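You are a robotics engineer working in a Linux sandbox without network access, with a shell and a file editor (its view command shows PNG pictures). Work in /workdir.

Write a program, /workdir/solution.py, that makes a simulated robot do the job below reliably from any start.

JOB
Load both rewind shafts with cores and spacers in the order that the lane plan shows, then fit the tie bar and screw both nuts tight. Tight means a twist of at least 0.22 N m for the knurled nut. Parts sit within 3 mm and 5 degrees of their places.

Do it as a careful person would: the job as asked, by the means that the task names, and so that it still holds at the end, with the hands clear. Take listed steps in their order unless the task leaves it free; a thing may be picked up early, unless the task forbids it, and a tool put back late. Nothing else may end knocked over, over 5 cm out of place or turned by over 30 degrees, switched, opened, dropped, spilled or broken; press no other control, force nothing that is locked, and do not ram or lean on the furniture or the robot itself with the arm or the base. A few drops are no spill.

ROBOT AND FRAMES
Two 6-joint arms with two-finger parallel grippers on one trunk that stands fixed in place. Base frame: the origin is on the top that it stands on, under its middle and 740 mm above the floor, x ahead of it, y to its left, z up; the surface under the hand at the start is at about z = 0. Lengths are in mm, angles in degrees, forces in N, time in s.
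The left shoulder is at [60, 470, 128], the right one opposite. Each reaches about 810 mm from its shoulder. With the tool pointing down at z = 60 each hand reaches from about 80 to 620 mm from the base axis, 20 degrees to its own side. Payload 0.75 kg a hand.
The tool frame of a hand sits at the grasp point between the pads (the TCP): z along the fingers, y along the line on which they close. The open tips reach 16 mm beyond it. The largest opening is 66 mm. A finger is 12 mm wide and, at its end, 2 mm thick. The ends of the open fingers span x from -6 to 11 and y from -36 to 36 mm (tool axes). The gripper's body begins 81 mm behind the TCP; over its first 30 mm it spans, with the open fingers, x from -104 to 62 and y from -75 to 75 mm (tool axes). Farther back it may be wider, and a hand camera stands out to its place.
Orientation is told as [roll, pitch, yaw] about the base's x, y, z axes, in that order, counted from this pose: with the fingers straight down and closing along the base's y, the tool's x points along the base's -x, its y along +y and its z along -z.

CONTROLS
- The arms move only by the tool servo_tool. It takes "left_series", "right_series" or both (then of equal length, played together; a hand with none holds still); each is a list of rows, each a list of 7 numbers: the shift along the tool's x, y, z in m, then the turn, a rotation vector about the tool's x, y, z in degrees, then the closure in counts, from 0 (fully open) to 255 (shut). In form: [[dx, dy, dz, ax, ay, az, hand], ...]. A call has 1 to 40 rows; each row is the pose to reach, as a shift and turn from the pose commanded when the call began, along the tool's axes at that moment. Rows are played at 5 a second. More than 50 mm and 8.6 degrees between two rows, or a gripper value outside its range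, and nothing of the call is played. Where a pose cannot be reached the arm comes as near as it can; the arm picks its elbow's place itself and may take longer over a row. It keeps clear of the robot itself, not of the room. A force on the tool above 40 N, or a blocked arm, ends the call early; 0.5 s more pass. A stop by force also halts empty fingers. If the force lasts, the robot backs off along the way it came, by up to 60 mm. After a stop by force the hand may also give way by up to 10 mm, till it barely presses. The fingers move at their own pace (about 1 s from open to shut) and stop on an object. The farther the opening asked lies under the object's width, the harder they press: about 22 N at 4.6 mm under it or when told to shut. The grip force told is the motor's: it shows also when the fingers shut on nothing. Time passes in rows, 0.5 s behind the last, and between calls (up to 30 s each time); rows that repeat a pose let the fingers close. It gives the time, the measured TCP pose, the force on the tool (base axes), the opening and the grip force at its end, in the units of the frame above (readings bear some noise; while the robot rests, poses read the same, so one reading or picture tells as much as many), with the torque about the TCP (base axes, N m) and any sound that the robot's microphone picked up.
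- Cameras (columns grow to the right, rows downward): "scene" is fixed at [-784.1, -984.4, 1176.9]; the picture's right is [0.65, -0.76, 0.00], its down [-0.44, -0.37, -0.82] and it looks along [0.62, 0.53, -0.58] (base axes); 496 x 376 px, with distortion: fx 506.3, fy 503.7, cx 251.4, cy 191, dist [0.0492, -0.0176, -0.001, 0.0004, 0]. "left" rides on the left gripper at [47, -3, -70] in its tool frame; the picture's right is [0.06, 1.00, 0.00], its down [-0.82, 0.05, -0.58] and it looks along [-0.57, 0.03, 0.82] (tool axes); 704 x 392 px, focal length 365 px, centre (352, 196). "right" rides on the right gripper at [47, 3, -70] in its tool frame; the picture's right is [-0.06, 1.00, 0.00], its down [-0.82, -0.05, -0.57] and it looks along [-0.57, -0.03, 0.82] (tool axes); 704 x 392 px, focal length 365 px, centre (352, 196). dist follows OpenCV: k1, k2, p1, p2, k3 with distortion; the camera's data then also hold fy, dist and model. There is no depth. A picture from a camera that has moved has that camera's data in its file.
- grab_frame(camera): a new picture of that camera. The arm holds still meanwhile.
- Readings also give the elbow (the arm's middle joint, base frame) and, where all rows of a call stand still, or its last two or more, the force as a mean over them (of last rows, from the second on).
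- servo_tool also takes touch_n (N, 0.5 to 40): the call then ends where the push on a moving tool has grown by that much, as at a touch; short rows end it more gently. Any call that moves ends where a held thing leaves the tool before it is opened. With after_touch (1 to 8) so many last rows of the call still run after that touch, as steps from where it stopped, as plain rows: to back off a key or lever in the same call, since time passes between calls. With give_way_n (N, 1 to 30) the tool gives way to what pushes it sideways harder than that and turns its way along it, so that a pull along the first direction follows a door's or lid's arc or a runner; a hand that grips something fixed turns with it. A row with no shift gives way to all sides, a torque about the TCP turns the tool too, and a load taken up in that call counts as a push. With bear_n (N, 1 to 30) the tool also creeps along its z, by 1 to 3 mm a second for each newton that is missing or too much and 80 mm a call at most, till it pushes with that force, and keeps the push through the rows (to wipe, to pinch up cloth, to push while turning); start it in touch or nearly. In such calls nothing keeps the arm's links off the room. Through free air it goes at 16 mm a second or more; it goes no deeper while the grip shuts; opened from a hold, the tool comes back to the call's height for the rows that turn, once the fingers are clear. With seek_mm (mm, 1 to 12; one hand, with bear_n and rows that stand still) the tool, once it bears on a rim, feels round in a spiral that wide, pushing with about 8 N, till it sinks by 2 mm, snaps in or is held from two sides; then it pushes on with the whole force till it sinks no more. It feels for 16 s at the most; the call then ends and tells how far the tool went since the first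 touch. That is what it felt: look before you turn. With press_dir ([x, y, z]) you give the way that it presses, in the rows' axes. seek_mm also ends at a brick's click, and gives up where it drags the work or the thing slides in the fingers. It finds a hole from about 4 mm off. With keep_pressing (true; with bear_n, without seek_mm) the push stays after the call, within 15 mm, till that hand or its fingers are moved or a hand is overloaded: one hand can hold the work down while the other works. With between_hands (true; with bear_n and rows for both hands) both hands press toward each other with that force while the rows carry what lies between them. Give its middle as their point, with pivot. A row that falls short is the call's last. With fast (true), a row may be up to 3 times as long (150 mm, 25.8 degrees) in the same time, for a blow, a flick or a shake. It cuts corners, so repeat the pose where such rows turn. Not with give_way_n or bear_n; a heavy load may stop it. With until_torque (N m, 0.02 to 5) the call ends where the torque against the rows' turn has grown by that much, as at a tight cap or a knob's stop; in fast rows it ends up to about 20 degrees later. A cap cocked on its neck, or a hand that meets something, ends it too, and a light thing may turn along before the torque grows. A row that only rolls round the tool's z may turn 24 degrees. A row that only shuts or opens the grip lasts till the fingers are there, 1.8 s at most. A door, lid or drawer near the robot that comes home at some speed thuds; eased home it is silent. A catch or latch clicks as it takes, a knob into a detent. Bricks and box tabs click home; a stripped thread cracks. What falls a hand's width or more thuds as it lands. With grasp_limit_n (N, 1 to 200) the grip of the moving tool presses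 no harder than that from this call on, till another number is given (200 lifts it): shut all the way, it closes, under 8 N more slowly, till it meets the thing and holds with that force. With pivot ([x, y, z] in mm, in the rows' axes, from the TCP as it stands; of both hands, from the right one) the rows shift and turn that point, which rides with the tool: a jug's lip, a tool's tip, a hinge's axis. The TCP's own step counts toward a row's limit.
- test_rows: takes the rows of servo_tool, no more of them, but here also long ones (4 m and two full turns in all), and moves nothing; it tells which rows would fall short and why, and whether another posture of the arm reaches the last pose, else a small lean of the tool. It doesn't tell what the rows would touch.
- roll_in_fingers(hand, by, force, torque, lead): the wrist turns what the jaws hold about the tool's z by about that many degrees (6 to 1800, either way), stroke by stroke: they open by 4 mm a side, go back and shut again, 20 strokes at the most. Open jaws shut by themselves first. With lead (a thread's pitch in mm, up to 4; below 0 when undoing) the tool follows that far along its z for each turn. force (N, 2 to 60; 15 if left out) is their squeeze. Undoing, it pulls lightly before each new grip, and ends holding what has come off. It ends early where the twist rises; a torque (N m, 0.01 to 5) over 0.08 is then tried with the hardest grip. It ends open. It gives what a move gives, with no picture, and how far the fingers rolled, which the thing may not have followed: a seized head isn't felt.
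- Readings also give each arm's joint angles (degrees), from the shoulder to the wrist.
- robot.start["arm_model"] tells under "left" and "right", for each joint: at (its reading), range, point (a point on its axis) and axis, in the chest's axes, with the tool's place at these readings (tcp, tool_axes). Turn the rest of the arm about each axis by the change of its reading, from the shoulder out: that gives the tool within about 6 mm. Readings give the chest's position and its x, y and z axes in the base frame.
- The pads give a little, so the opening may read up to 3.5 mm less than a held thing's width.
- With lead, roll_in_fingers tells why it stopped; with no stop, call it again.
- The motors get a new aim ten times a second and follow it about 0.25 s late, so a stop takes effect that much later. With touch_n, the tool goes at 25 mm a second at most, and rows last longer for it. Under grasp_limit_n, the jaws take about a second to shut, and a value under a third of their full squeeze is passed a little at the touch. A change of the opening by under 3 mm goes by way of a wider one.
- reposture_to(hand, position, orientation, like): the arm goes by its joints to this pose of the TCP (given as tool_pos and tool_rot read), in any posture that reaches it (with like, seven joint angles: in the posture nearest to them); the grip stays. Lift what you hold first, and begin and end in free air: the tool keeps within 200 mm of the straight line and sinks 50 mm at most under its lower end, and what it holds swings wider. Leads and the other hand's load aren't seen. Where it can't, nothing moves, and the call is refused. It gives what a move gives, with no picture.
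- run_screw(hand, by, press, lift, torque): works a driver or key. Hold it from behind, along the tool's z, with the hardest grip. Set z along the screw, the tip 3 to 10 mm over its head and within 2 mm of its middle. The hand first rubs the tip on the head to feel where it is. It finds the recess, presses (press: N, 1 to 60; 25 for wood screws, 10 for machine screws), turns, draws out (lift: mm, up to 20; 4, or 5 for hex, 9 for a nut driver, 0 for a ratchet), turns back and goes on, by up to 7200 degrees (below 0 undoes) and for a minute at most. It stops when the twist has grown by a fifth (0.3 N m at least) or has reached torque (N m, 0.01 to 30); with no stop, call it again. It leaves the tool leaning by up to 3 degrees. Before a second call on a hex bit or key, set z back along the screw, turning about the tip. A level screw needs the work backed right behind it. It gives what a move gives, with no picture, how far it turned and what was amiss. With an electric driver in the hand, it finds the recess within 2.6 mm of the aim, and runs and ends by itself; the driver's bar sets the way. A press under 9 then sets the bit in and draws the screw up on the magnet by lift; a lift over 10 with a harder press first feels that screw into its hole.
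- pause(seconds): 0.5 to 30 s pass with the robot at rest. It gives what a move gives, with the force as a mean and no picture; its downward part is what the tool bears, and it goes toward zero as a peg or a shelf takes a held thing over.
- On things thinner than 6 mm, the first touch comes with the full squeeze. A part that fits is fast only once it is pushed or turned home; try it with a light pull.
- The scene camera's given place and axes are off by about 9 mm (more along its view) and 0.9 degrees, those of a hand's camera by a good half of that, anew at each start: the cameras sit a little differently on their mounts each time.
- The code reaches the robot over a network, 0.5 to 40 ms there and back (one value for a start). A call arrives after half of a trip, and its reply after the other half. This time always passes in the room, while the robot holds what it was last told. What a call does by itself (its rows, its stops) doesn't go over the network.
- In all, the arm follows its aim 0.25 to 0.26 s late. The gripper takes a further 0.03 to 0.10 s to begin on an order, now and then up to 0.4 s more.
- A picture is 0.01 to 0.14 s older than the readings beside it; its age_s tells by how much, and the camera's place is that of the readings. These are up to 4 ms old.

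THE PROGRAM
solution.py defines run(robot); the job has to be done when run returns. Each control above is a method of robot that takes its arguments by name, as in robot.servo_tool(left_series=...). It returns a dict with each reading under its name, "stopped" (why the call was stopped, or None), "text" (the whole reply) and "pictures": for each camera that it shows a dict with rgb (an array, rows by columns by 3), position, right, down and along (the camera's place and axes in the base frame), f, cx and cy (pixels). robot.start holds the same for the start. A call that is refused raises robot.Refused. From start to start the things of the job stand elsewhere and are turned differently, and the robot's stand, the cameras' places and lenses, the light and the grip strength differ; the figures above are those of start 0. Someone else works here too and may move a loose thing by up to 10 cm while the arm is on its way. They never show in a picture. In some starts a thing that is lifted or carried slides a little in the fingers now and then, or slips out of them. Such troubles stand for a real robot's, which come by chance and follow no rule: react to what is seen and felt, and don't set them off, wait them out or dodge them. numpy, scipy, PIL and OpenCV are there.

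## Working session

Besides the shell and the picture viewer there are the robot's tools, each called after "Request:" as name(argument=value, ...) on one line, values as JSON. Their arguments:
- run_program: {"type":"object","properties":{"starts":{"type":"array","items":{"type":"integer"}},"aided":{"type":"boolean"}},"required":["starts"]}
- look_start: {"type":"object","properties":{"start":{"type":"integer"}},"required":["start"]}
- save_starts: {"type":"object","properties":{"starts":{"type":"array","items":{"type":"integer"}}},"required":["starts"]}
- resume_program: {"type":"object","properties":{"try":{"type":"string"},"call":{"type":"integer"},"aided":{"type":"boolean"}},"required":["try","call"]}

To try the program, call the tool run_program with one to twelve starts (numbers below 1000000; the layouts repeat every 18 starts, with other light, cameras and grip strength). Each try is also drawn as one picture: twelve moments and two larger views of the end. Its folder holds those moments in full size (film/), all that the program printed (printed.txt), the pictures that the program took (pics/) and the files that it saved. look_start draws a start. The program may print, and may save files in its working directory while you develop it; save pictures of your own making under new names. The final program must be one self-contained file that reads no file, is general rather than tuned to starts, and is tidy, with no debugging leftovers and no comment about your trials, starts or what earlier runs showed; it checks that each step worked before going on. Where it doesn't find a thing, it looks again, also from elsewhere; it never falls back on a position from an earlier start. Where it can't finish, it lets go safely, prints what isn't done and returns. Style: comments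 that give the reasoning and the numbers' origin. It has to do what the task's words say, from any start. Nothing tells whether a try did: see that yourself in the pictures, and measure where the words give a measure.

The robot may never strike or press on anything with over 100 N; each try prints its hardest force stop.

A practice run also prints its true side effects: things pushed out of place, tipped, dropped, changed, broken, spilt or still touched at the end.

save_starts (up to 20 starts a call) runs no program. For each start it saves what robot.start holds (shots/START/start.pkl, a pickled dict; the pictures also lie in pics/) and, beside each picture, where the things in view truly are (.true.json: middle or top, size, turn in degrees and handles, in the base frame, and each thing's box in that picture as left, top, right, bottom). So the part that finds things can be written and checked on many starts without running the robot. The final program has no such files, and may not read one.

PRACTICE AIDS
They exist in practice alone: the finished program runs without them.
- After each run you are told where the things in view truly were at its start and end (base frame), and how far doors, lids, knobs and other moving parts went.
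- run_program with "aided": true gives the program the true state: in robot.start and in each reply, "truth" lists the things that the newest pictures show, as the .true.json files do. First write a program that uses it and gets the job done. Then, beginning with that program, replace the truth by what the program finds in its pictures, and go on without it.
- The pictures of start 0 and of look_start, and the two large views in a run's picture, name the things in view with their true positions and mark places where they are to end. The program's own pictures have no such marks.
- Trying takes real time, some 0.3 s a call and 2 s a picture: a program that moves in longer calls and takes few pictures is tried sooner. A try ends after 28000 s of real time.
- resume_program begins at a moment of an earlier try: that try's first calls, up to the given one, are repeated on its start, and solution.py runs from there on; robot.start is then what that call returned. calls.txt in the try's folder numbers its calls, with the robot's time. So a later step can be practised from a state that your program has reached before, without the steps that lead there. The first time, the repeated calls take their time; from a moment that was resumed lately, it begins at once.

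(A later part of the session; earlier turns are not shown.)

```bash
cd /workdir && cat src/30_see.py
```

```text
# ---------------------------------------------------------------------------------------------
# Reading a picture
# ---------------------------------------------------------------------------------------------

DARK = 0.42            # the black fingers stay under this share of the table's brightness
EDGE_NOISE = 0.35      # pixels
FARTHEST_X = 620.0     # beyond this, the table lies behind the boards

# A round thing's centre in the camera's frame, the matrix that turns a miss of that centre into
# standard deviations, and how much of the outline speaks for it.
Fit = namedtuple('Fit', 'centre weight support')
Sighting = namedtuple('Sighting', 'side q fits')
# Edge points with their outward normals, their blobs' numbers, and whether grey lies beyond them.
Edges = namedtuple('Edges', 'points normals blob on_grey')
# A held part's centre in the tool's frame, and the hand's lean at which the part is level.
Grip = namedtuple('Grip', 'centre lean')


def sample(image, pixels):
    pixels = np.asarray(pixels, np.float32)
    return cv2.remap(image, pixels, None, cv2.INTER_LINEAR, borderMode=cv2.BORDER_REPLICATE)


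def colour_masks(image):
    hue, sat, value = cv2.split(cv2.cvtColor(image, cv2.COLOR_RGB2HSV))
    tinted = sat * value > 0.07
    return {'brown': tinted & (hue > 18) & (hue < 42) & (sat > 0.2) & (sat < 0.7),
            'yellow': tinted & (hue > 42) & (hue < 65) & (sat > 0.35),
            'red': tinted & ((hue < 12) | (hue > 340)) & (sat > 0.45),
            'blue': tinted & (hue > 205) & (hue < 235) & (sat > 0.4),
            'green': tinted & (hue > 115) & (hue < 165) & (sat > 0.35),
            'black': (value < 0.5) & (sat * value < 0.09),
            'hole': (value < 0.38) & (sat * value < 0.09)}


def outline(image, mask):
    """A mask's edge points, to a fraction of a pixel.

    Edges against the fingers or the picture's border are not a thing's own and are left out.
    """
    mask = mask.astype(np.uint8)
    labels = cv2.connectedComponents(mask)[1]
    rows = [[0, 0, 1, 0, 0]]                      # a point on the border, so that there is one
    for contour in cv2.findContours(mask, cv2.RETR_LIST, cv2.CHAIN_APPROX_NONE)[0]:
        if len(contour) >= 16:
            x, y = contour[:, 0].T
            points = gaussian_filter1d(contour[:, 0].astype(float), 1.5, axis=0, mode='wrap')
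            along = np.roll(points, -1, axis=0) - np.roll(points, 1, axis=0) + 1e-9
            rows.append(np.c_[points, unit(along[:, ::-1] * [-1, 1]), labels[y, x]])
    points, normals, blob = np.hsplit(np.vstack(rows).astype(float), [2, 4])
    steps = np.arange(-2, 3.01, 0.5)
    colours = sample(image, points[:, None] + steps[:, None] * normals[:, None])
    light = colours ** 2                          # the lens blurs light, not grey levels
    jump = light[:, 0] - light[:, -1] + 1e-6
    share = np.einsum('ijk,ik->ij', light - light[:, -1:], jump) / (jump ** 2).sum(1)[:, None]
    points += normals * (steps[0] + 0.5 * (share.clip(0, 1).sum(1) - 0.5))[:, None]
    inside, outside = colours[:, 0], colours[:, -1]
    own = ((outside.max(1) > DARK) & (np.abs(inside - outside).max(1) > 0.15)
           & (points > 2).all(1) & (points < np.array(mask.shape[::-1]) - 3).all(1))
    return Edges(points[own], normals[own], blob[own, 0], np.ptp(outside[own], axis=1) < 0.15)


def tube_misses(rays, centre, kind):
    """By what angle (radians) rays from the origin pass outside a tube that stands along z."""
    slope = rays[:, :2] / rays[:, 2:]
    middle = slope * centre[2] - centre[:2]
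    drift = (middle * slope).sum(1)
    half = kind.height / 2
    nearest = np.clip(-drift / ((slope ** 2).sum(1) + 1e-12), -half, half)
    misses = []
    for radius, z in ((kind.outer, nearest), (kind.inner, (half - CHAMFER) * np.sign(drift))):
        point = middle + slope * z[:, None]
        reach = norm(point, axis=1)
        slant = np.hypot(1, (point * slope).sum(1) / reach)
        misses.append((reach - radius) / slant * np.abs(rays[:, 2] / (centre[2] + z)))
    outside, inside = misses[0], -misses[1]
    return np.maximum(outside, inside) if kind.inner else outside


def coverage(rays, centre):
    """The share of all directions round a centre in which there are rays."""
    middle = rays[:, :2] / rays[:, 2:] * centre[2] - centre[:2]
    return len(set(bearing(middle.T) // 15)) / 24


class Shot:
    """A hand camera's picture, scaled so that the table is white, and the arm's joint angles."""

    def __init__(self, side, q, picture):
        self.side, self.q, self.focal = side, q, picture['f']
        self.middle = np.array([picture['cx'], picture['cy']]) - 0.5
        image = picture['rgb'].astype(np.float32)
        some = image[::4, ::4].reshape(-1, 3)
        value = some.max(1)
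        pale = (np.ptp(some, axis=1) < 0.22 * value) & (value > 0.6 * np.percentile(value, 95))
        self.image = image / np.median(some[pale] if pale.any() else some, axis=0)
        self.masks = colour_masks(cv2.GaussianBlur(self.image, (0, 0), 0.7))

    def rays(self, pixels):
        return np.c_[(pixels - self.middle) / self.focal, np.ones(len(pixels))]

    def pixels(self, points):
        """Where points of the camera's frame show."""
        return points[..., :2] / np.maximum(points[..., 2:], 1) * self.focal + self.middle

    def sightings(self, place, axes, fingers, slack):
        """The round things that stand upright on the table, seen from this camera pose.

        A thing's size tells its distance, which must agree with the table's to within the share
        `slack`. That sorts out the drawings on the boards.
        """
        found = []
        for colour, mask in self.masks.items():
            kinds = [kind for kind in ROUNDS if kind.colour == colour]
            edges = outline(self.image, mask & ~fingers)
            for blob in np.unique(edges.blob):
                points = edges.points[(edges.blob == blob) & edges.on_grey]
                fits = {kind: self.fit_upright(points, kind, place, axes, slack) for kind in kinds}
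                fits = {kind: fit for kind, fit in fits.items() if fit}
                if fits:
                    found.append(Sighting(self.side, self.q, fits))
        return found

    def fit_upright(self, points, kind, place, axes, slack):
        """Fit an upright round thing to edge points. None if they are not its outline."""
        rays = self.rays(points) @ axes.T
        enough = 16 if kind is HOLE else 32
        if len(rays) < enough or rays[:, 2].max() > -0.25:
            return None
        drop = kind.foot + kind.height / 2 - place[2]
        middle, sides, _ = cv2.minAreaRect((rays[:, :2] / rays[:, 2:] * drop).astype(np.float32))
        if (not 1.3 - slack < min(sides) / kind.outer < 2.5 + 2 * slack or max(sides) > 3 * min(sides)
                or place[0] + middle[0] > FARTHEST_X):
            return None
        hull = cv2.convexHull(points.astype(np.float32))
        on_hull = np.array([cv2.pointPolygonTest(hull, point, True) < 1.5 for point in points])
        if on_hull.sum() < enough:
            return None

        def misses(values, used):
            # The fourth value is a margin by which the whole outline seems to have grown.
            return np.r_[self.focal * tube_misses(rays[used], values[:3], kind) - values[3],
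                         values[3] * np.sqrt(used.sum() / 12)]

        values, used = np.array([*middle, drop, 0]), on_hull
        for _ in range(2):
            fit = least_squares(misses, values, args=(used,), loss='soft_l1', f_scale=0.5,
                                x_scale='jac', ftol=1e-3, max_nfev=20)
            values = fit.x
            every = misses(values, np.ones(len(rays), bool))[:-1]
            used = np.abs(every) < 1.2
            if used.sum() < enough:
                return None
        centre = values[:3]
        if (abs(centre[2] / drop - 1) > slack or coverage(rays[used], centre) < 0.55
                or np.mean(every > 2.5) > 0.08 or used.mean() < 0.45):
            return None
        # Neighbouring edge points err together: count the outline as 12 independent pieces.
        spread = np.linalg.inv(fit.jac.T @ fit.jac)[:3, :3] * used.sum() / 12
        spread += np.eye(3) * (norm(centre) / self.focal) ** 2
        weight = np.linalg.inv(np.linalg.cholesky(spread)) / EDGE_NOISE @ axes
        return Fit(centre @ axes, weight, np.maximum(2 - every ** 2, 0).sum())

    def fit_held(self, kind, mount, grip):
        """How a ring or nut lies in the fingers, fitted from how it lay. None if it isn't seen."""
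        edges = outline(self.image, self.masks[kind.colour])

        def misses(values, pixels):
            axes = hand_axes(0, values[3])
            return self.focal * tube_misses(self.rays(pixels) @ (axes @ mount[1]).T,
                                            axes @ (values[:3] - mount[0]), kind)

        values = before = np.r_[grip.centre, grip.lean]
        for gate in (50, 20, 6, 2):
            now = misses(values, edges.points)
            used = (np.abs(now) < gate) & (misses(values, edges.points + edges.normals) > now + 0.9)
            if used.sum() < 100:
                return None
            values = least_squares(
                lambda values: np.r_[misses(values, edges.points[used]),
                                     (values - before) * [0.2, 1, 0.5, 0.3]],
                values, loss='soft_l1', ftol=1e-4).x
        dbg('held', kind.name, before, values, used.sum(), misses(values, edges.points[used]).std())  # DEV
        return Grip(values[:3], values[3])

    def colours_at(self, points, place, axes):
        """For each colour, whether it shows at these points, seen from this camera pose."""
        pixels = self.pixels((points - place) @ axes)
        inside = ((pixels > 0) & (pixels < self.image.shape[1::-1])).all(-1)
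        return {colour: inside & (sample(mask.astype(np.float32), pixels) > 0.5)
                for colour, mask in self.masks.items()}


def fingertip_corners(grey):
    """The two corners at the end of each open finger, where its edges' lines cross."""
    dark = cv2.morphologyEx((grey < DARK).astype(np.uint8), cv2.MORPH_OPEN, np.ones((3, 3)))
    points, normals = outline(np.dstack([grey] * 3), dark)[:2]
    corners = []
    for inward in (1, -1):
        aside = inward * (grey.shape[1] / 2 - points[:, 0])
        near = (aside > 60) & (aside < 250) & (points[:, 1] > 90) & (points[:, 1] < 280)
        tip = points[near][np.argmin(0.6 * aside[near] + points[near, 1])]
        near &= norm(points - tip, axis=1) < 90
        facing = bearing([inward * normals[:, 0], normals[:, 1]])
        lines = []
        for low, high in ((-130, -90), (-35, 0), (10, 45)):     # far edge, end, near edge
            edge = points[near & (facing > low) & (facing < high)].astype(np.float32)
            if len(edge) < 5:
                return None
            dx, dy, x, y = cv2.fitLine(edge, cv2.DIST_HUBER, 0.3, 0.01, 0.01).ravel()
            lines.append([dy, -dx, dx * y - dy * x])
        crossings = np.cross(lines[:2], lines[1:])
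        corners.extend(crossings[:, :2] / crossings[:, 2:])
    return np.array(corners)
```

```bash
cd /workdir && cat src/40_world.py
```

```text
# ---------------------------------------------------------------------------------------------
# What is known of the table
# ---------------------------------------------------------------------------------------------

# The corners of the open fingertips in the tool's frame, in the order of `fingertip_corners`.
FINGERTIPS = np.array([[x, y, 16.3] for y in (-33, 33) for x in (8.7, -1.7)])

ALL_ROUND = range(-180, 180, 15)

# A loose part, the yaws at which a hand can grip it, and the round things that it is known by.
Part = namedtuple('Part', 'kind place yaws things')
# Something in the way: a box turned by `yaw`, grown sideways by `radius`, from the table to `top`.
Block = namedtuple('Block', 'place radius top half yaw', defaults=((0, 0), 0))


def lengthwise(a, b):
    yaw = bearing(a.place - b.place)
    return yaw, yaw + 180


def distance(block, points):
    flat = np.abs((points[..., :2] - block.place) @ turn(Z, block.yaw)[:2, :2]) - block.half
    return np.maximum(norm(np.maximum(flat, 0), axis=-1) - block.radius, points[..., 2] - block.top)


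class Thing:
    """A round thing at one place. Once it has been moved, it is a new Thing."""

    def __init__(self):
        self.place, self.kind, self.there = np.zeros(2), None, True
        self.sightings, self.support = [], Counter()

    def add(self, seen, place):
        """The kind is the one whose outline has most support over all sightings."""
        self.sightings.append(seen)
        self.place = self.place + (place - self.place) / len(self.sightings)
        self.support.update({kind: fit.support for kind, fit in seen.fits.items()})
        self.kind = max(self.support, key=self.support.get)

    @property
    def centre(self):
        return at_height(self.place, self.kind.foot + self.kind.height / 2)


class World:
    """The things on the table and both arms' errors, fitted together to all sightings."""

    def __init__(self, start):
        self.errors, self.fingers, self.fingertips, self.things = {}, {}, {}, []
        self.collars = {}
        for side in SIDES:
            place, axes = read_pose(start, side)
            picture = start['pictures'][side]
            view = np.column_stack([picture[name] for name in ('right', 'down', 'along')])
            self.errors[side] = ArmErrors(side, (picture['position'] - place) @ axes, axes.T @ view)

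    def camera(self, shot):
        return self.errors[shot.side].camera(shot.q)

    def present(self, kind=None):
        return [thing for thing in self.things if thing.there and kind in (None, thing.kind)]

    def calibrate(self, shots):
        """Find the things and the arms' errors from the survey's pictures."""
        for side in SIDES:
            own = [shot for shot in shots if shot.side == side]
            # What is dark in nearly all pictures is a finger.
            grey = np.percentile([shot.image.mean(2) for shot in own], 85, axis=0)
            self.fingers[side] = cv2.dilate((grey < 0.5).astype(np.uint8), np.ones((3, 3))) > 0
            corners = fingertip_corners(grey.astype(np.float32))
            if corners is not None:
                self.fingertips[side] = own[0].rays(corners)[:, :2]
        # At first the places are off by centimetres, and only the things' known heights are
        # used. Then sightings are joined, ever more strictly as the fit gets better.
        for slack, distances in ((0.3, (0, 35, 20)), (0.1, (12, 8))):
            seen = [one for shot in shots for one in self.sightings(shot, slack)]
            for within in distances:
                self.things = []
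                for one in seen:
                    self.join(one, within)
                self.adjust()
        self.things = [thing for thing in self.things if len(thing.sightings) > 1]
        pairs = self.pairs(*COLLARS.values())
        self.collars = dict(zip(COLLARS, pairs[0])) if pairs else {}

    def pairs(self, first, second):
        """Pairs of things as far apart as the shafts, the best seen first."""
        pairs = [(a, b) for a in self.present(first) for b in self.present(second)
                 if abs(norm(a.place - b.place) - SHAFT_PITCH) < 3]
        return sorted(pairs, key=lambda pair: -min(len(thing.sightings) for thing in pair))

    def parts(self, kind):
        """The loose parts of a kind. If no core is of this height, any core may turn out to be."""
        if kind is HOLE:
            return [Part(kind, (a.place + b.place) / 2, lengthwise(a, b), (a, b))
                    for a, b in self.pairs(HOLE, HOLE)]
        things = self.present(kind) or [thing for thing in self.present() if kind in thing.support]
        return [Part(kind, thing.place, ALL_ROUND, (thing,)) for thing in things]

    def take_in(self, shot):
        """Add what a picture taken with the hand open shows. Gives the things seen."""
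        seen = []
        for one in self.sightings(shot):
            kind, place = self.locate(one)
            if kind in COLLARS.values() or distance(self.plate(), at_height(place, 0)) > 12:
                seen.append(self.join(one, 3))
        self.adjust()
        return seen

    def sightings(self, shot, slack=0.1):
        return shot.sightings(*self.camera(shot), self.fingers[shot.side], slack)

    def locate(self, seen):
        """What a sighting most likely shows, and where on the table."""
        kind = max(seen.fits, key=lambda kind: seen.fits[kind].support)
        camera, axes = self.camera(seen)
        ray = axes @ seen.fits[kind].centre
        return kind, (camera + ray * (kind.foot + kind.height / 2 - camera[2]) / ray[2])[:2]

    def join(self, seen, within):
        """Add a sighting to the thing that it shows, or to a new one."""
        kind, place = self.locate(seen)
        near = [thing for thing in self.present()
                if norm(thing.place - place) < within and thing.kind.outer == kind.outer
                and thing.kind.colour == kind.colour]
        if not near:
            near = [Thing()]
            self.things += near
        near[0].add(seen, place)
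        return near[0]

    def adjust(self):
        """Gauss-Newton on both arms' errors and all places, with little weight on outliers."""
        size = len(ArmErrors.SPREAD)
        kinds = [thing.kind for thing in self.things]
        centres = np.array([thing.centre for thing in self.things])
        for limit in (30, 10, 5, 3, 3, 3):
            normal = np.diag(np.r_[np.tile(ArmErrors.SPREAD ** -2.0, 2), np.full(centres[:, :2].size, 1e-6)])
            pull = np.zeros(len(normal))
            for number, side in enumerate(SIDES):
                own, errors = slice(number * size, (number + 1) * size), self.errors[side]
                rows = [(i, seen.q, *seen.fits[kinds[i]][:2]) for i, thing in enumerate(self.things)
                        for seen in thing.sightings if seen.side == side and kinds[i] in seen.fits]
                if not rows:
                    raise Trouble(f'the {side} camera shows none of the parts')
                which, q, measured, weights = map(np.array, zip(*rows))

                def misses(errors, shift=0):
                    camera, axes = errors.camera(q)
                    expected = np.einsum('ni,nij->nj', centres[which] + shift - camera, axes)
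                    return np.vstack([np.einsum('nij,nj->ni', weights, expected - measured),
                                      self.fingertip_misses(errors)])

                now = misses(errors)
                slopes = np.zeros((*now.shape, len(normal)))
                slopes[..., own] = np.stack([misses(errors.changed(step)) - now
                                             for step in np.eye(size) / 100], axis=-1) * 100
                for k, shift in enumerate((X, Y)):
                    slopes[range(len(which)), :, 2 * size + 2 * which + k] = (
                        misses(errors, shift) - now)[:len(which)]
                trust = 1 / np.hypot(1, norm(now, axis=1, keepdims=True) / limit)
                slopes = (slopes * trust[..., None]).reshape(now.size, -1)
                normal += slopes.T @ slopes
                pull += slopes.T @ (now * trust).ravel()
                pull[own] += errors.values / ArmErrors.SPREAD ** 2
                self.last = getattr(self, 'last', {}); self.last[side] = (which, now)  # DEV
            step = -np.linalg.solve(normal, pull)
            self.normal = normal  # DEV
            for side, change in zip(SIDES, step[:2 * size].reshape(2, -1)):
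                self.errors[side] = self.errors[side].changed(change)
            centres[:, :2] += step[2 * size:].reshape(-1, 2)
        for thing, centre in zip(self.things, centres):
            thing.place = centre[:2]

    def fingertip_misses(self, errors):
        """The fingertips tie the camera to the tool. They show to about 0.002 radians."""
        if errors.side not in self.fingertips:
            return np.zeros((0, 3))
        tips = (FINGERTIPS - errors.mount[0]) @ errors.mount[1]
        return np.c_[(tips[:, :2] / tips[:, 2:] - self.fingertips[errors.side]) / 0.002, np.zeros(4)]

    def plate(self):
        a, b = self.collars.values()
        return Block((a.place + b.place) / 2, 0, PLATE_Z, PLATE_HALF, lengthwise(a, b)[0])

    def blocks(self, but=()):
        """All that a hand must keep off, but for these things."""
        blocks = [self.plate(), Block((0, 0), 50, 130), Block((-15, 0), 35, 600)]     # the mast
        for side in SIDES:
            blocks += [Block(SHOULDER[side][:2], 112, 20), Block(SHOULDER[side][:2], 85, 170)]
        for collar in self.collars.values():
            blocks += [Block(collar.place, 26, SHAFT_TOP_Z + 12), Block(collar.place, 12, STUD_TOP_Z)]
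        for bar in self.parts(HOLE):
            if bar.things[0] not in but:
                blocks.append(Block(bar.place, 0, HOLE.foot, BAR_HALF[:2], bar.yaws[0]))
        return blocks + [Block(thing.place, thing.kind.outer, thing.kind.foot + thing.kind.height)
                         for thing in self.present() if thing not in but]


def find_header(world, shots):
    """The middle of the lane plan's green "SHAFT A" field, and the yaw that faces the board."""
    best, found = 60, None
    for shot in shots:
        place, axes = world.camera(shot)
        edges = outline(shot.image, shot.masks['green'])
        for blob in np.unique(edges.blob):
            rays = shot.rays(edges.points[edges.blob == blob]) @ axes.T
            flat = place[:2] + rays[:, :2] / rays[:, 2:] * (HEADER_Z - place[2])
            middle, sides, angle = cv2.minAreaRect(flat.astype(np.float32))
            miss = abs(max(sides) - HEADER_WIDTH - 10)       # the slanting view adds some length
            if miss < best and 25 < min(sides) < 70 and rays[:, 2].max() < 0:
                best = miss
                found = at_height(middle, HEADER_Z), wrapped(angle + 90 * (sides[0] > sides[1]), 180)
    return found


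def read_lanes(shot, camera, header, yaw):
    """The rings of each shaft from the bottom up. None unless both columns fill their shafts."""
    _, left, up = (turn(Z, yaw) @ turn(Y, BOARD_LEAN)).T
    rise, aside = np.mgrid[5:215, -60:61:2]
    names = ['brown', *SPACERS]
    lanes = {}
    for name, column in (('A', 0), ('B', -COLUMN_PITCH)):
        shown = shot.colours_at(header + rise[..., None] * up + (column + aside[..., None]) * left,
                                *camera)
        shares = np.array([shown[colour].mean(1) for colour in names])
        rows = np.flatnonzero(shares.max(0) > 0.15)
        lanes[name] = []
        for colour, field in itertools.groupby(rows, key=lambda row: shares[:, row].argmax()):
            height = (np.ptp(list(field)) + 1) / PLAN_SCALE
            if height > 8:
                lanes[name].append(SPACERS.get(names[colour])
                                   or CORES[min(CORES, key=lambda h: abs(h - height))])
                dbg(name, names[colour], height)  # DEV
        if abs(sum(ring.height for ring in lanes[name]) - (SHAFT_TOP_Z - SEAT_Z)) > 2:
            return None
    return lanes
```

```bash
cd /workdir && cat src/50_arm.py src/60_job.py
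```

```text
# ---------------------------------------------------------------------------------------------
# Moving an arm
# ---------------------------------------------------------------------------------------------

OPEN, SHUT = 0, 255
PINCH = np.array([3.5, 0.0, 15.0])     # the fingers toe in, so they grip here, at their tips
WRIST = np.array([0.0, 0.0, -WRIST_TO_TCP])
LOOK_Z = 42.0
TRAVEL_Z = 195.0                       # the tallest ring then hangs 28 mm over the studs


def joint_lag(side, q, heading):
    """By how much the joints come to rest off their commands, as the readings show it.

    They hang under the arm's weight, and friction holds them back against the way they last
    went. At the shoulder both grow with the reach, to a centimetre at the hand.
    """
    reach = norm((link_frames(side, q)[1] - SHOULDER[side])[:2]) / 100
    hang = np.array([0, 0.36 * reach - 0.3, 0.55, 0, -0.15, 0])
    return hang - heading * [0.13, 0.2 * reach + 0.15, 0.4, 0.1, 0.18, 0.18]


class Arm:
    """One arm, moved by joint angles, with its sag and friction allowed for."""

    def __init__(self, robot, side, world):
        self.robot, self.side, self.world = robot, side, world
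        self.heading = np.zeros(6)         # which way each joint last went, from -1 to 1
        self.extra_lag = np.zeros(6)       # what the last free moves showed beyond `joint_lag`
        self.grip = OPEN
        self.read(robot.start)
        self.command = self.q - joint_lag(side, self.q, self.heading)

    def read(self, reply):
        self.reply = reply
        self.q = inverse(self.side, *read_pose(reply, self.side))
        self.gap = reply[f'{self.side}_finger_gap']

    @property
    def errors(self):
        return self.world.errors[self.side]

    def pose(self, point=PINCH):
        """Where this point of the tool truly is, and the tool's axes."""
        place, axes = self.errors.tool(self.q)
        return place + axes @ point, axes

    def joints(self, place, axes, point=PINCH):
        return self.errors.joints(place - axes @ point, axes)

    def play(self, commands, **options):
        """Play joint commands as rows. False if the call ended early."""
        place, axes = forward(self.side, self.command)
        places, turns = forward(self.side, np.array(commands))
        rows = np.c_[(places - place) @ axes / 1000, to_rotvec(axes.T @ turns)]
        rows = [[*row, self.grip] for row in rows.tolist()]
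        self.read(self.robot.servo_tool(**{f'{self.side}_series': rows}, **options))
        whole = not self.reply['stopped'] and 'out of reach' not in self.reply['text']
        if not whole: dbg('STOPPED', self.reply['stopped'], [l for l in self.reply['text'].split('\n') if not l.startswith(('left_', 'right_', 'chest'))])  # DEV
        self.command = np.array(commands[-1]) if whole else self.q.copy()
        return whole

    def follow(self, path, speed=35.0, free=True):
        """Go through these joint angles at `speed` mm a row. False if it was stopped."""
        stops, last = [self.command], self.q
        for q in path:
            self.heading = np.clip(self.heading + (q - last) / 0.04, -1, 1)
            stops.append(q - joint_lag(self.side, q, self.heading) - self.extra_lag)
            last = q
        stops = np.clip(stops, JOINT_LOW - 6, JOINT_HIGH + 3)
        places, turns = forward(self.side, stops)
        angles = norm(to_rotvec(turns[:-1].transpose(0, 2, 1) @ turns[1:]), axis=1)
        # A row may turn 8.6 degrees. The last rows are short, so that nothing overshoots.
        cost = np.r_[0, np.cumsum(np.maximum(norm(np.diff(places, axis=0), axis=1) / speed,
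                                             angles / 7.5) + 1e-6)]
        steps = np.r_[np.ones(int(cost[-1])), 0.7, 0.35, 0.1, 0]
        marks = np.cumsum(steps) / steps.sum() * cost[-1]
        rows = np.array([np.interp(marks, cost, column) for column in stops.T]).T
        # 22 rows keep a call's rotation vectors under half a turn.
        for part in np.array_split(rows, -(-len(rows) // 22)):
            if not self.play(part):
                return False
        if free:
            self.extra_lag += 0.6 * (self.q - last)
        return True

    def line(self, start, end, point=PINCH):
        """Joint angles along the straight line between two poses, every 5 mm or 3 degrees."""
        turned = to_rotvec(end[1] @ start[1].T)
        count = int(max(norm(end[0] - start[0]) / 5, norm(turned) / 3)) + 2
        return [self.joints(start[0] + share * (end[0] - start[0]),
                            from_rotvec(share * turned) @ start[1], point)
                for share in np.linspace(0, 1, count)[1:]]

    def move(self, place, axes=None, point=PINCH, speed=25.0, free=True):
        """Bring a point of the tool straight to a place; with no axes the hand doesn't turn."""
        start = self.pose(point)
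        end = place, start[1] if axes is None else axes
        return self.follow(self.line(start, end, point), speed, free)

    def aloft(self, place, axes):
        """This pose at travelling height, leaning outward where the elbow would be stretched."""
        place = at_height(place, max(place[2], TRAVEL_Z))
        across = unit(np.cross(place - SHOULDER[self.side], Z))
        for _ in range(40):
            if self.joints(place, axes)[2] < 35:
                axes = turn(across, 1) @ axes
        return place, axes

    def travel(self, place, axes):
        """Go up, over the shafts and straight down to a pose. False if it was stopped."""
        start, over = self.aloft(*self.pose()), self.aloft(place, axes)
        path, end = self.line(self.pose(), start), self.joints(*over)
        for q in np.linspace(path[-1], end, int(np.abs(end - path[-1]).max() / 3) + 2)[1:]:
            tcp, turned = self.errors.tool(q)
            dip = max(TRAVEL_Z - (tcp + turned @ PINCH)[2], 0)
            path.append(self.errors.joints(tcp + dip * Z, turned))
        return self.follow(path) and (place[2] >= TRAVEL_Z or self.move(place, axes))

    def settle(self, place, axes, point=PINCH, aside=0.5, above=3.0):
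        """Bring a point of the tool to a place, to within `aside` sideways and `above` in height.

        The shoulder sticks most, so where a slight tilt of the hand will do, it is left alone.
        """
        def misses(q):
            tcp, turned = self.errors.tool(q)
            return (np.r_[tcp + turned @ point - place, to_rotvec(turned @ axes.T)]
                    / (aside, aside, above, 1, 1, aside))

        for n in range(10):
            now = misses(self.q)
            dbg('  settle', n, now * (aside, aside, above, 1, 1, aside), self.extra_lag, self.q[2].round())  # DEV
            if max(norm(now[:2]), *abs(now)) < 1:
                return True
            free = np.delete(np.eye(6), 1, axis=0) / 10
            slopes = np.column_stack([misses(self.q + step) - now for step in free])
            q = self.q - np.linalg.lstsq(slopes, now, rcond=None)[0] @ free
            if not (self.follow([q]) if abs(misses(q)).max() < 0.7 and abs(q - self.q).max() < 1.5
                    else self.move(place, axes, point, speed=15)):
                return False
        return abs(misses(self.q)).max() < 3

    def set_grip(self, closure):
        """The fingers take a second, and may begin half a second late."""
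        self.grip = closure
        self.play([self.command] * 6)

    def shoot(self):
        return Shot(self.side, self.q, self.robot.grab_frame(camera=self.side)['pictures'][self.side])


def read_pose(reply, side):
    angles = Rotation.from_euler('xyz', reply[f'{side}_tool_rot'], degrees=True)
    return np.array(reply[f'{side}_tool_pos']), angles.as_matrix() @ FINGERS_DOWN


# ---------------------------------------------------------------------------------------------
# Choosing how a hand stands
# ---------------------------------------------------------------------------------------------

def hand_points():
    """Points all over the open hand, from the pinch, in the tool's axes."""
    points = []
    for low, high in (((-22, -75, -111), (22, 75, -81)),        # the fingers' rail
                      ((-33, -40, -200), (33, 40, -81)),        # the motor and the wrist
                      ((-104, -21, -140), (-33, 21, -100)),     # the bracket in front
                      ((33, -10, -90), (62, 10, -68))):         # the camera
        points += itertools.product(*(np.linspace(a, b, int((b - a) / 16) + 2)
                                      for a, b in zip(low, high)))
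    for z in np.linspace(-80, 16, 9):                           # the fingers taper to their tips
        back, front, outer = (np.interp(z, (-40, 16), ends) for ends in ((-25, -3), (25, 10), (57, 36)))
        points += itertools.product(np.linspace(back, front, 3), (-outer, -33, 33, outer), [z])
    return np.array(points) - PINCH


HAND = hand_points()


def looking_place(place, yaw, lean):
    """Where the pinch waits for a last look: over all parts, and back so that the whole part shows."""
    back = 8 + (LOOK_Z - place[2]) * np.tan(np.radians(lean))
    return at_height(place, LOOK_Z) - back * turn(Z, yaw) @ X


def best_stance(arm, places, yaws, lean, blocks):
    """The cost and yaw of the best way to have the pinch at all these places, the lowest first."""
    # The boards stand at least 50 mm behind any part, and lean away from it.
    board_x = max(places[0][0] + 48, 470)
    best = np.inf, None
    for yaw in yaws:
        axes = hand_axes(yaw, lean)
        postures = [arm.joints(place, axes) for place in places]
        if not all(map(reachable, postures)):
            continue
        _, _, elbow, twist, pitch, roll = postures[-1]
        cost = (lean / 8 + max(55 - elbow, 0) / 8 + abs(twist) / 30 + (roll / 120) ** 2
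                + max(pitch - 112, 30 - pitch, 0) / 5)
        if cost < best[0]:
            points = places[0] + HAND @ axes.T
            if places[0][2] < LOOK_Z:
                points = np.vstack([points, looking_place(places[0], yaw, lean) + HAND @ axes.T])
            before_boards = ([board_x, 0, 0] - points) @ turn(Y, BOARD_LEAN)[:, 0]
            room = min(before_boards.min(), *(distance(block, points).min() for block in blocks))
            if room > 4:
                best = min(best, (cost + max(22 - room, 0) ** 2 / 60, yaw))
    return best


# ---------------------------------------------------------------------------------------------
# The job
# ---------------------------------------------------------------------------------------------

# Where the left hand looks from (x, y, z, yaw, lean); the right hand does the mirror image. The
# views cover all that an arm reaches twice over, and turn the wrist enough to show its errors.
SURVEY = ((340, 360, 290, -150, 0), (380, 180, 290, -135, 0), (320, 240, 290, -75, -12),
          (180, 270, 290, -90, -12), (290, 130, 200, -55, 20), (330, 90, 200, -100, 0),
          (200, 120, 290, -15, -12), (180, 240, 290, 0, -12), (300, 270, 250, 0, 15),
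          (340, 150, 290, 70, -12), (320, 200, 290, 95, -12), (260, 510, 290, -30, -12))
PARKED = (260, 510, 290, -30, -12)
LEANS = (0, 8, 16, 24, 32, 40)
DETOUR_COST = 10       # of putting a part down on its way, in the units of `best_stance`
ATTEMPTS = 8


def grip_height(kind):
    """The pinch's height over a part's foot: deep enough to hold, and clear of the table."""
    return 5.0 if kind is HOLE else 8.0 if kind is NUT else max(kind.height - 14.0, 6.0)


def centre_height(kind):
    return BAR_HALF[2] if kind is HOLE else kind.foot + kind.height / 2


class Job:
    def __init__(self, robot):
        self.robot = robot
        self.world = World(robot.start)
        self.arms = [Arm(robot, side, self.world) for side in SIDES]
        self.arm = self.arms[1]                    # the one at work; the other one is parked

    # ----- Looking -----

    def use(self, arm):
        if arm is not self.arm:
            self.view(*PARKED)
            arm.read(self.arm.reply)
            self.arm = arm

    def go(self, place, axes):
        if not (self.arm.travel(place, axes) or self.arm.travel(place, axes)):
            raise Trouble(f'the {self.arm.side} arm was stopped on its way')

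    def view(self, x, y, z, yaw, lean):
        own = -MIRROR[self.arm.side]
        self.go(np.array([x, own * y, z], float), hand_axes(own * yaw, lean))

    def survey(self, aside=0):
        """Pictures of the whole table; `aside` turns all views by that many degrees."""
        for arm in self.arms:
            self.use(arm)
            for x, y, z, yaw, lean in SURVEY:
                self.view(x, y, z, yaw + aside, lean)
                yield arm.shoot()

    def get_bearings(self):
        """Survey the table and read the lane plan."""
        shots = []
        for aside in (0, 15, -15):
            shots += self.survey(aside)
            self.world.calibrate(shots)
            header = find_header(self.world, shots)
            if self.world.collars and header:
                break
        else:
            raise Trouble('the shafts or the lane plan are not to be seen')
        dbg([(t.kind.name, t.place.round(1).tolist(), len(t.sightings)) for t in self.world.things])  # DEV
        for back, aside in ((290, 0), (250, 30), (320, -30)):
            middle, yaw = header
            place = at_height(middle + turn(Z, yaw) @ (-back, aside - COLUMN_PITCH / 2, 0), 250)
            self.use(self.arms[int(place[1] < 0)])
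            self.go(place, hand_axes(yaw, 17))
            shots.append(self.arm.shoot())
            header = find_header(self.world, shots)
            lanes = read_lanes(shots[-1], self.world.camera(shots[-1]), *header)
            if lanes:
                return lanes
        raise Trouble('the lane plan could not be read')

    def look(self):
        return self.world.take_in(self.arm.shoot())

    def search(self, kind, near=None):
        """Look for a part not yet known: all round a place if one is given, else everywhere."""
        known = set(self.world.things)
        for shot in self.survey(10) if near is None else self.look_round(near):
            self.world.take_in(shot)
            if any(set(part.things) - known for part in self.world.parts(kind)):
                return

    def look_round(self, near):
        outward = bearing(near[:2] - SHOULDER[self.arm.side][:2])
        for aside in (0, 35, -35, 90, -90):
            for back, lean in ((120, -5), (190, 5)):
                axes = hand_axes(outward + aside, lean)
                place = at_height(near, 270) - back * turn(Z, outward + aside) @ X
                if reachable(self.arm.joints(place, axes)) and 130 < place[0] < 470:
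                    self.go(place, axes)
                    yield self.arm.shoot()
                    break

    # ----- Fetching a part -----

    def plan(self, kind, goal, yaws):
        """The cheapest way to take a part of this kind: (part, arm, yaw, lean, yaw at the goal).

        `goal` lists the places that the pinch must then reach, at one of `yaws`. The last value
        is None where the part must first be put down nearer to the goal.
        """
        options = []
        for arm, lean in itertools.product(self.arms, LEANS):
            put = best_stance(arm, goal, yaws, lean, self.goal_blocks(goal[0]))
            if put[0] > DETOUR_COST or lean and kind is NUT:
                put = DETOUR_COST, None
            for part in self.world.parts(kind):
                places = [at_height(part.place, z) for z in (grip_height(kind), LOOK_Z)]
                cost, yaw = best_stance(arm, places, part.yaws, lean, self.world.blocks(part.things))
                doubt = 2 / min(len(thing.sightings) for thing in part.things)
                options.append((cost + put[0] + doubt, part, arm, yaw, lean, put[1]))
        cost, *plan = min(options, key=lambda option: option[0])
        dbg('plan', kind.name, cost, plan[0].place, plan[1].side, plan[2:])  # DEV
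        if cost == np.inf:
            raise Trouble(f'no hand can get at the {kind.name}')
        return plan

    def goal_blocks(self, place):
        """What is in the way at a place on the fixture. The fingers pass the shaft under them."""
        return [block for block in self.world.blocks()
                if norm(block.place - place[:2]) > 5 or block.top == STUD_TOP_Z]

    def fetch(self, kind, goal, yaws):
        """Get a part into a hand that can bring it to its goal. Gives its Grip and the yaw there."""
        for _ in range(ATTEMPTS):
            if not self.world.parts(kind):
                self.search(kind)
            if not self.world.parts(kind):
                raise Trouble(f'no {kind.name} is to be seen')
            part, arm, yaw, lean, goal_yaw = self.plan(kind, goal, yaws)
            self.use(arm)
            grip = self.pick(part, yaw, lean)
            if grip and goal_yaw is not None:
                return grip, goal_yaw
            if grip:
                self.put_down(kind, grip, goal[0])
        raise Trouble(f'the {kind.name} could not be gripped')

    def pick(self, part, yaw, lean):
        """Grip a part where it lies. None if it has been moved or the fingers miss it."""
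        arm, kind, axes = self.arm, part.kind, hand_axes(yaw, lean)
        top = kind.foot + kind.height
        self.go(looking_place(at_height(part.place, grip_height(kind)), yaw, lean), axes)
        seen = [thing for thing in self.look() if thing in part.things]
        if not seen:
            dbg('NOT THERE', [(t.kind.name, t.place) for t in self.world.things[-2:]])  # DEV
            self.forget(part)
            if all(norm(other.place - part.place) > 130 for other in self.world.parts(kind)):
                self.search(kind, part.place)
        if not seen or seen[0].kind is not kind:
            return None
        middle = np.mean([thing.place for thing in part.things], axis=0)
        # A nut has to lie on the axis about which the wrist will turn it.
        point = PINCH * (0, 0, 1) if kind is NUT else PINCH
        place = at_height(middle, grip_height(kind))
        if not (arm.settle(at_height(middle, top + 10), axes, point, 2, 4)
                and arm.settle(place, axes, point, 0.5 if kind is NUT else 1, 1.5)):
            return None
        arm.set_grip(SHUT)
        self.forget(part)
        tcp, axes = arm.pose(np.zeros(3))
        centre = (at_height(middle, centre_height(kind)) - tcp) @ axes
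        dbg('gripped', arm.gap, centre)  # DEV
        if not self.holds(kind):
            self.lost(kind)
            return None
        return Grip(centre * (1, 0, 1), np.degrees(np.arctan2(-axes[2, 0], -axes[2, 2])))

    def forget(self, part):
        for thing in part.things:
            thing.there = False

    def holds(self, kind):
        """The pads give, so the opening may read 3.5 mm under the part's width."""
        return -5.5 < self.arm.gap - 2 * (BAR_HALF[1] if kind is HOLE else kind.outer) < 2

    def lost(self, kind):
        dbg('LOST', self.arm.gap)  # DEV
        self.arm.set_grip(OPEN)
        self.search(kind, self.arm.pose()[0])

    def put_down(self, kind, grip, goal):
        """Put the held part on a free spot where the arm nearest to `goal` can take it upright."""
        arm, blocks = self.arm, self.world.blocks()
        taker = min(self.arms, key=lambda other: norm(goal - SHOULDER[other.side]))
        options = []
        for spot in itertools.product(range(130, 420, 25), range(-300, 301, 25)):
            places = [at_height(spot, z) for z in (grip_height(kind), 60)]
            ends = places[0] + np.outer((-60, 0, 60), Y) * (kind is HOLE)
            room = min(distance(block, ends).min() for block in blocks)
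            if room > 40 and taker.joints(places[1], hand_axes(0))[2] > 40:
                options.append((norm(places[0] - goal) / 10 - min(room, 75), places))
        for _, places in sorted(options, key=lambda option: option[0]):
            cost, yaw = best_stance(arm, places, (-90, 90) if kind is HOLE else ALL_ROUND,
                                    grip.lean, blocks)
            if cost < abs(grip.lean) / 8 + 4:
                break
        else:
            raise Trouble(f'there is no room to put the {kind.name} down')
        axes, place = hand_axes(yaw, grip.lean), at_height(places[0], centre_height(kind))
        dbg('put down', place, yaw)  # DEV
        self.go(place + 35 * Z - axes @ (grip.centre - PINCH), axes)
        arm.settle(place + 8 * Z, axes, grip.centre, aside=3)
        arm.move(place, None, grip.centre, speed=5, free=False)
        arm.set_grip(OPEN)
        self.search(kind, place)

    # ----- Rings -----

    def load_ring(self, kind, shaft, foot):
        """Slide a ring down a shaft, till its foot is at the height `foot`."""
        for _ in range(ATTEMPTS):
            axis = self.world.collars[shaft].place
            # The stud would meet the palm before the lowest rings are home: they slide the rest.
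            lowest = max(foot + grip_height(kind) + 2, STUD_TOP_Z - 88)
            goal = [at_height(axis, z) for z in (lowest, STUD_TOP_Z)]
            grip, yaw = self.fetch(kind, goal, ALL_ROUND)
            arm = self.arm
            self.go(at_height(axis, TRAVEL_Z), hand_axes(yaw, grip.lean))
            if not self.holds(kind):
                self.lost(kind)
                continue
            grip = arm.shoot().fit_held(kind, arm.errors.mount, grip) or grip
            axes, axis = hand_axes(yaw, grip.lean), self.world.collars[shaft].place
            arm.settle(at_height(axis, SHAFT_TOP_Z + 8 + kind.height / 2), axes, grip.centre)
            below_pinch = (axes @ (PINCH - grip.centre))[2]
            end = at_height(axis, max(lowest - below_pinch, foot + kind.height / 2 + 1))
            arm.move(end, None, grip.centre, speed=10, free=False)
            dbg('lowered', arm.pose(grip.centre)[0] - end, arm.reply[f'{arm.side}_force'], arm.gap)  # DEV
            arm.set_grip(OPEN)
            dbg('SEATED', self.ring_seated(kind, shaft, foot))  # DEV
            return

    def ring_seated(self, kind, shaft, foot):
        """Whether the ring's colour begins at the height `foot` on the near side of the shaft."""
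        arm, axis = self.arm, self.world.collars[shaft].place
        yaw = bearing(axis - SHOULDER[arm.side][:2])
        self.go(at_height(axis, TRAVEL_Z) - 90 * turn(Z, yaw) @ X, hand_axes(yaw, 0))
        shot = arm.shoot()
        self.world.take_in(shot)
        camera = self.world.camera(shot)
        near = at_height(axis + kind.outer * unit(camera[0][:2] - axis), foot)
        heights = np.arange(-15, 16)
        shown = shot.colours_at((near + np.outer(heights, Z))[None], *camera)[kind.colour][0]
        return ''.join('.#'[int(v)] + '|' * int(h == 0) for h, v in zip(heights, shown))

    # ----- The tie bar -----

    def fit_bar(self):
        for _ in range(ATTEMPTS):
            middle = self.world.plate().place
            goal = [at_height(middle, z + grip_height(HOLE)) for z in (SHAFT_TOP_Z, STUD_TOP_Z + 8)]
            grip, yaw = self.fetch(HOLE, goal, lengthwise(*self.world.collars.values()))
            arm = self.arm
            arm.shoot()
            axes = hand_axes(yaw, grip.lean)
            self.go(at_height(middle, TRAVEL_Z), axes)
            arm.shoot()
            if not self.holds(HOLE):
                self.lost(HOLE)
                continue
            middle = self.world.plate().place
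            arm.settle(at_height(middle, STUD_TOP_Z + 8 + BAR_HALF[2]), axes, grip.centre, 0.4)
            arm.shoot()
            end = at_height(middle, SHAFT_TOP_Z + 2 + BAR_HALF[2])
            arm.move(end, None, grip.centre, speed=4, free=False)
            dbg('lowered', arm.pose(grip.centre)[0] - end, arm.reply[f'{arm.side}_force'], arm.gap)  # DEV
            arm.shoot()
            arm.set_grip(OPEN)
            arm.shoot()
            return


def run(robot):
    job = Job(robot)
    lanes = job.get_bearings()
    for level in range(5):
        for shaft, rings in lanes.items():
            job.load_ring(rings[level], shaft, SEAT_Z + sum(ring.height for ring in rings[:level]))
    pickle.dump(job_state(job), open('rings.pkl', 'wb'))  # DEV
    job.fit_bar()
    job.view(*PARKED)
    pickle.dump(job_state(job), open('bar.pkl', 'wb'))  # DEV
```

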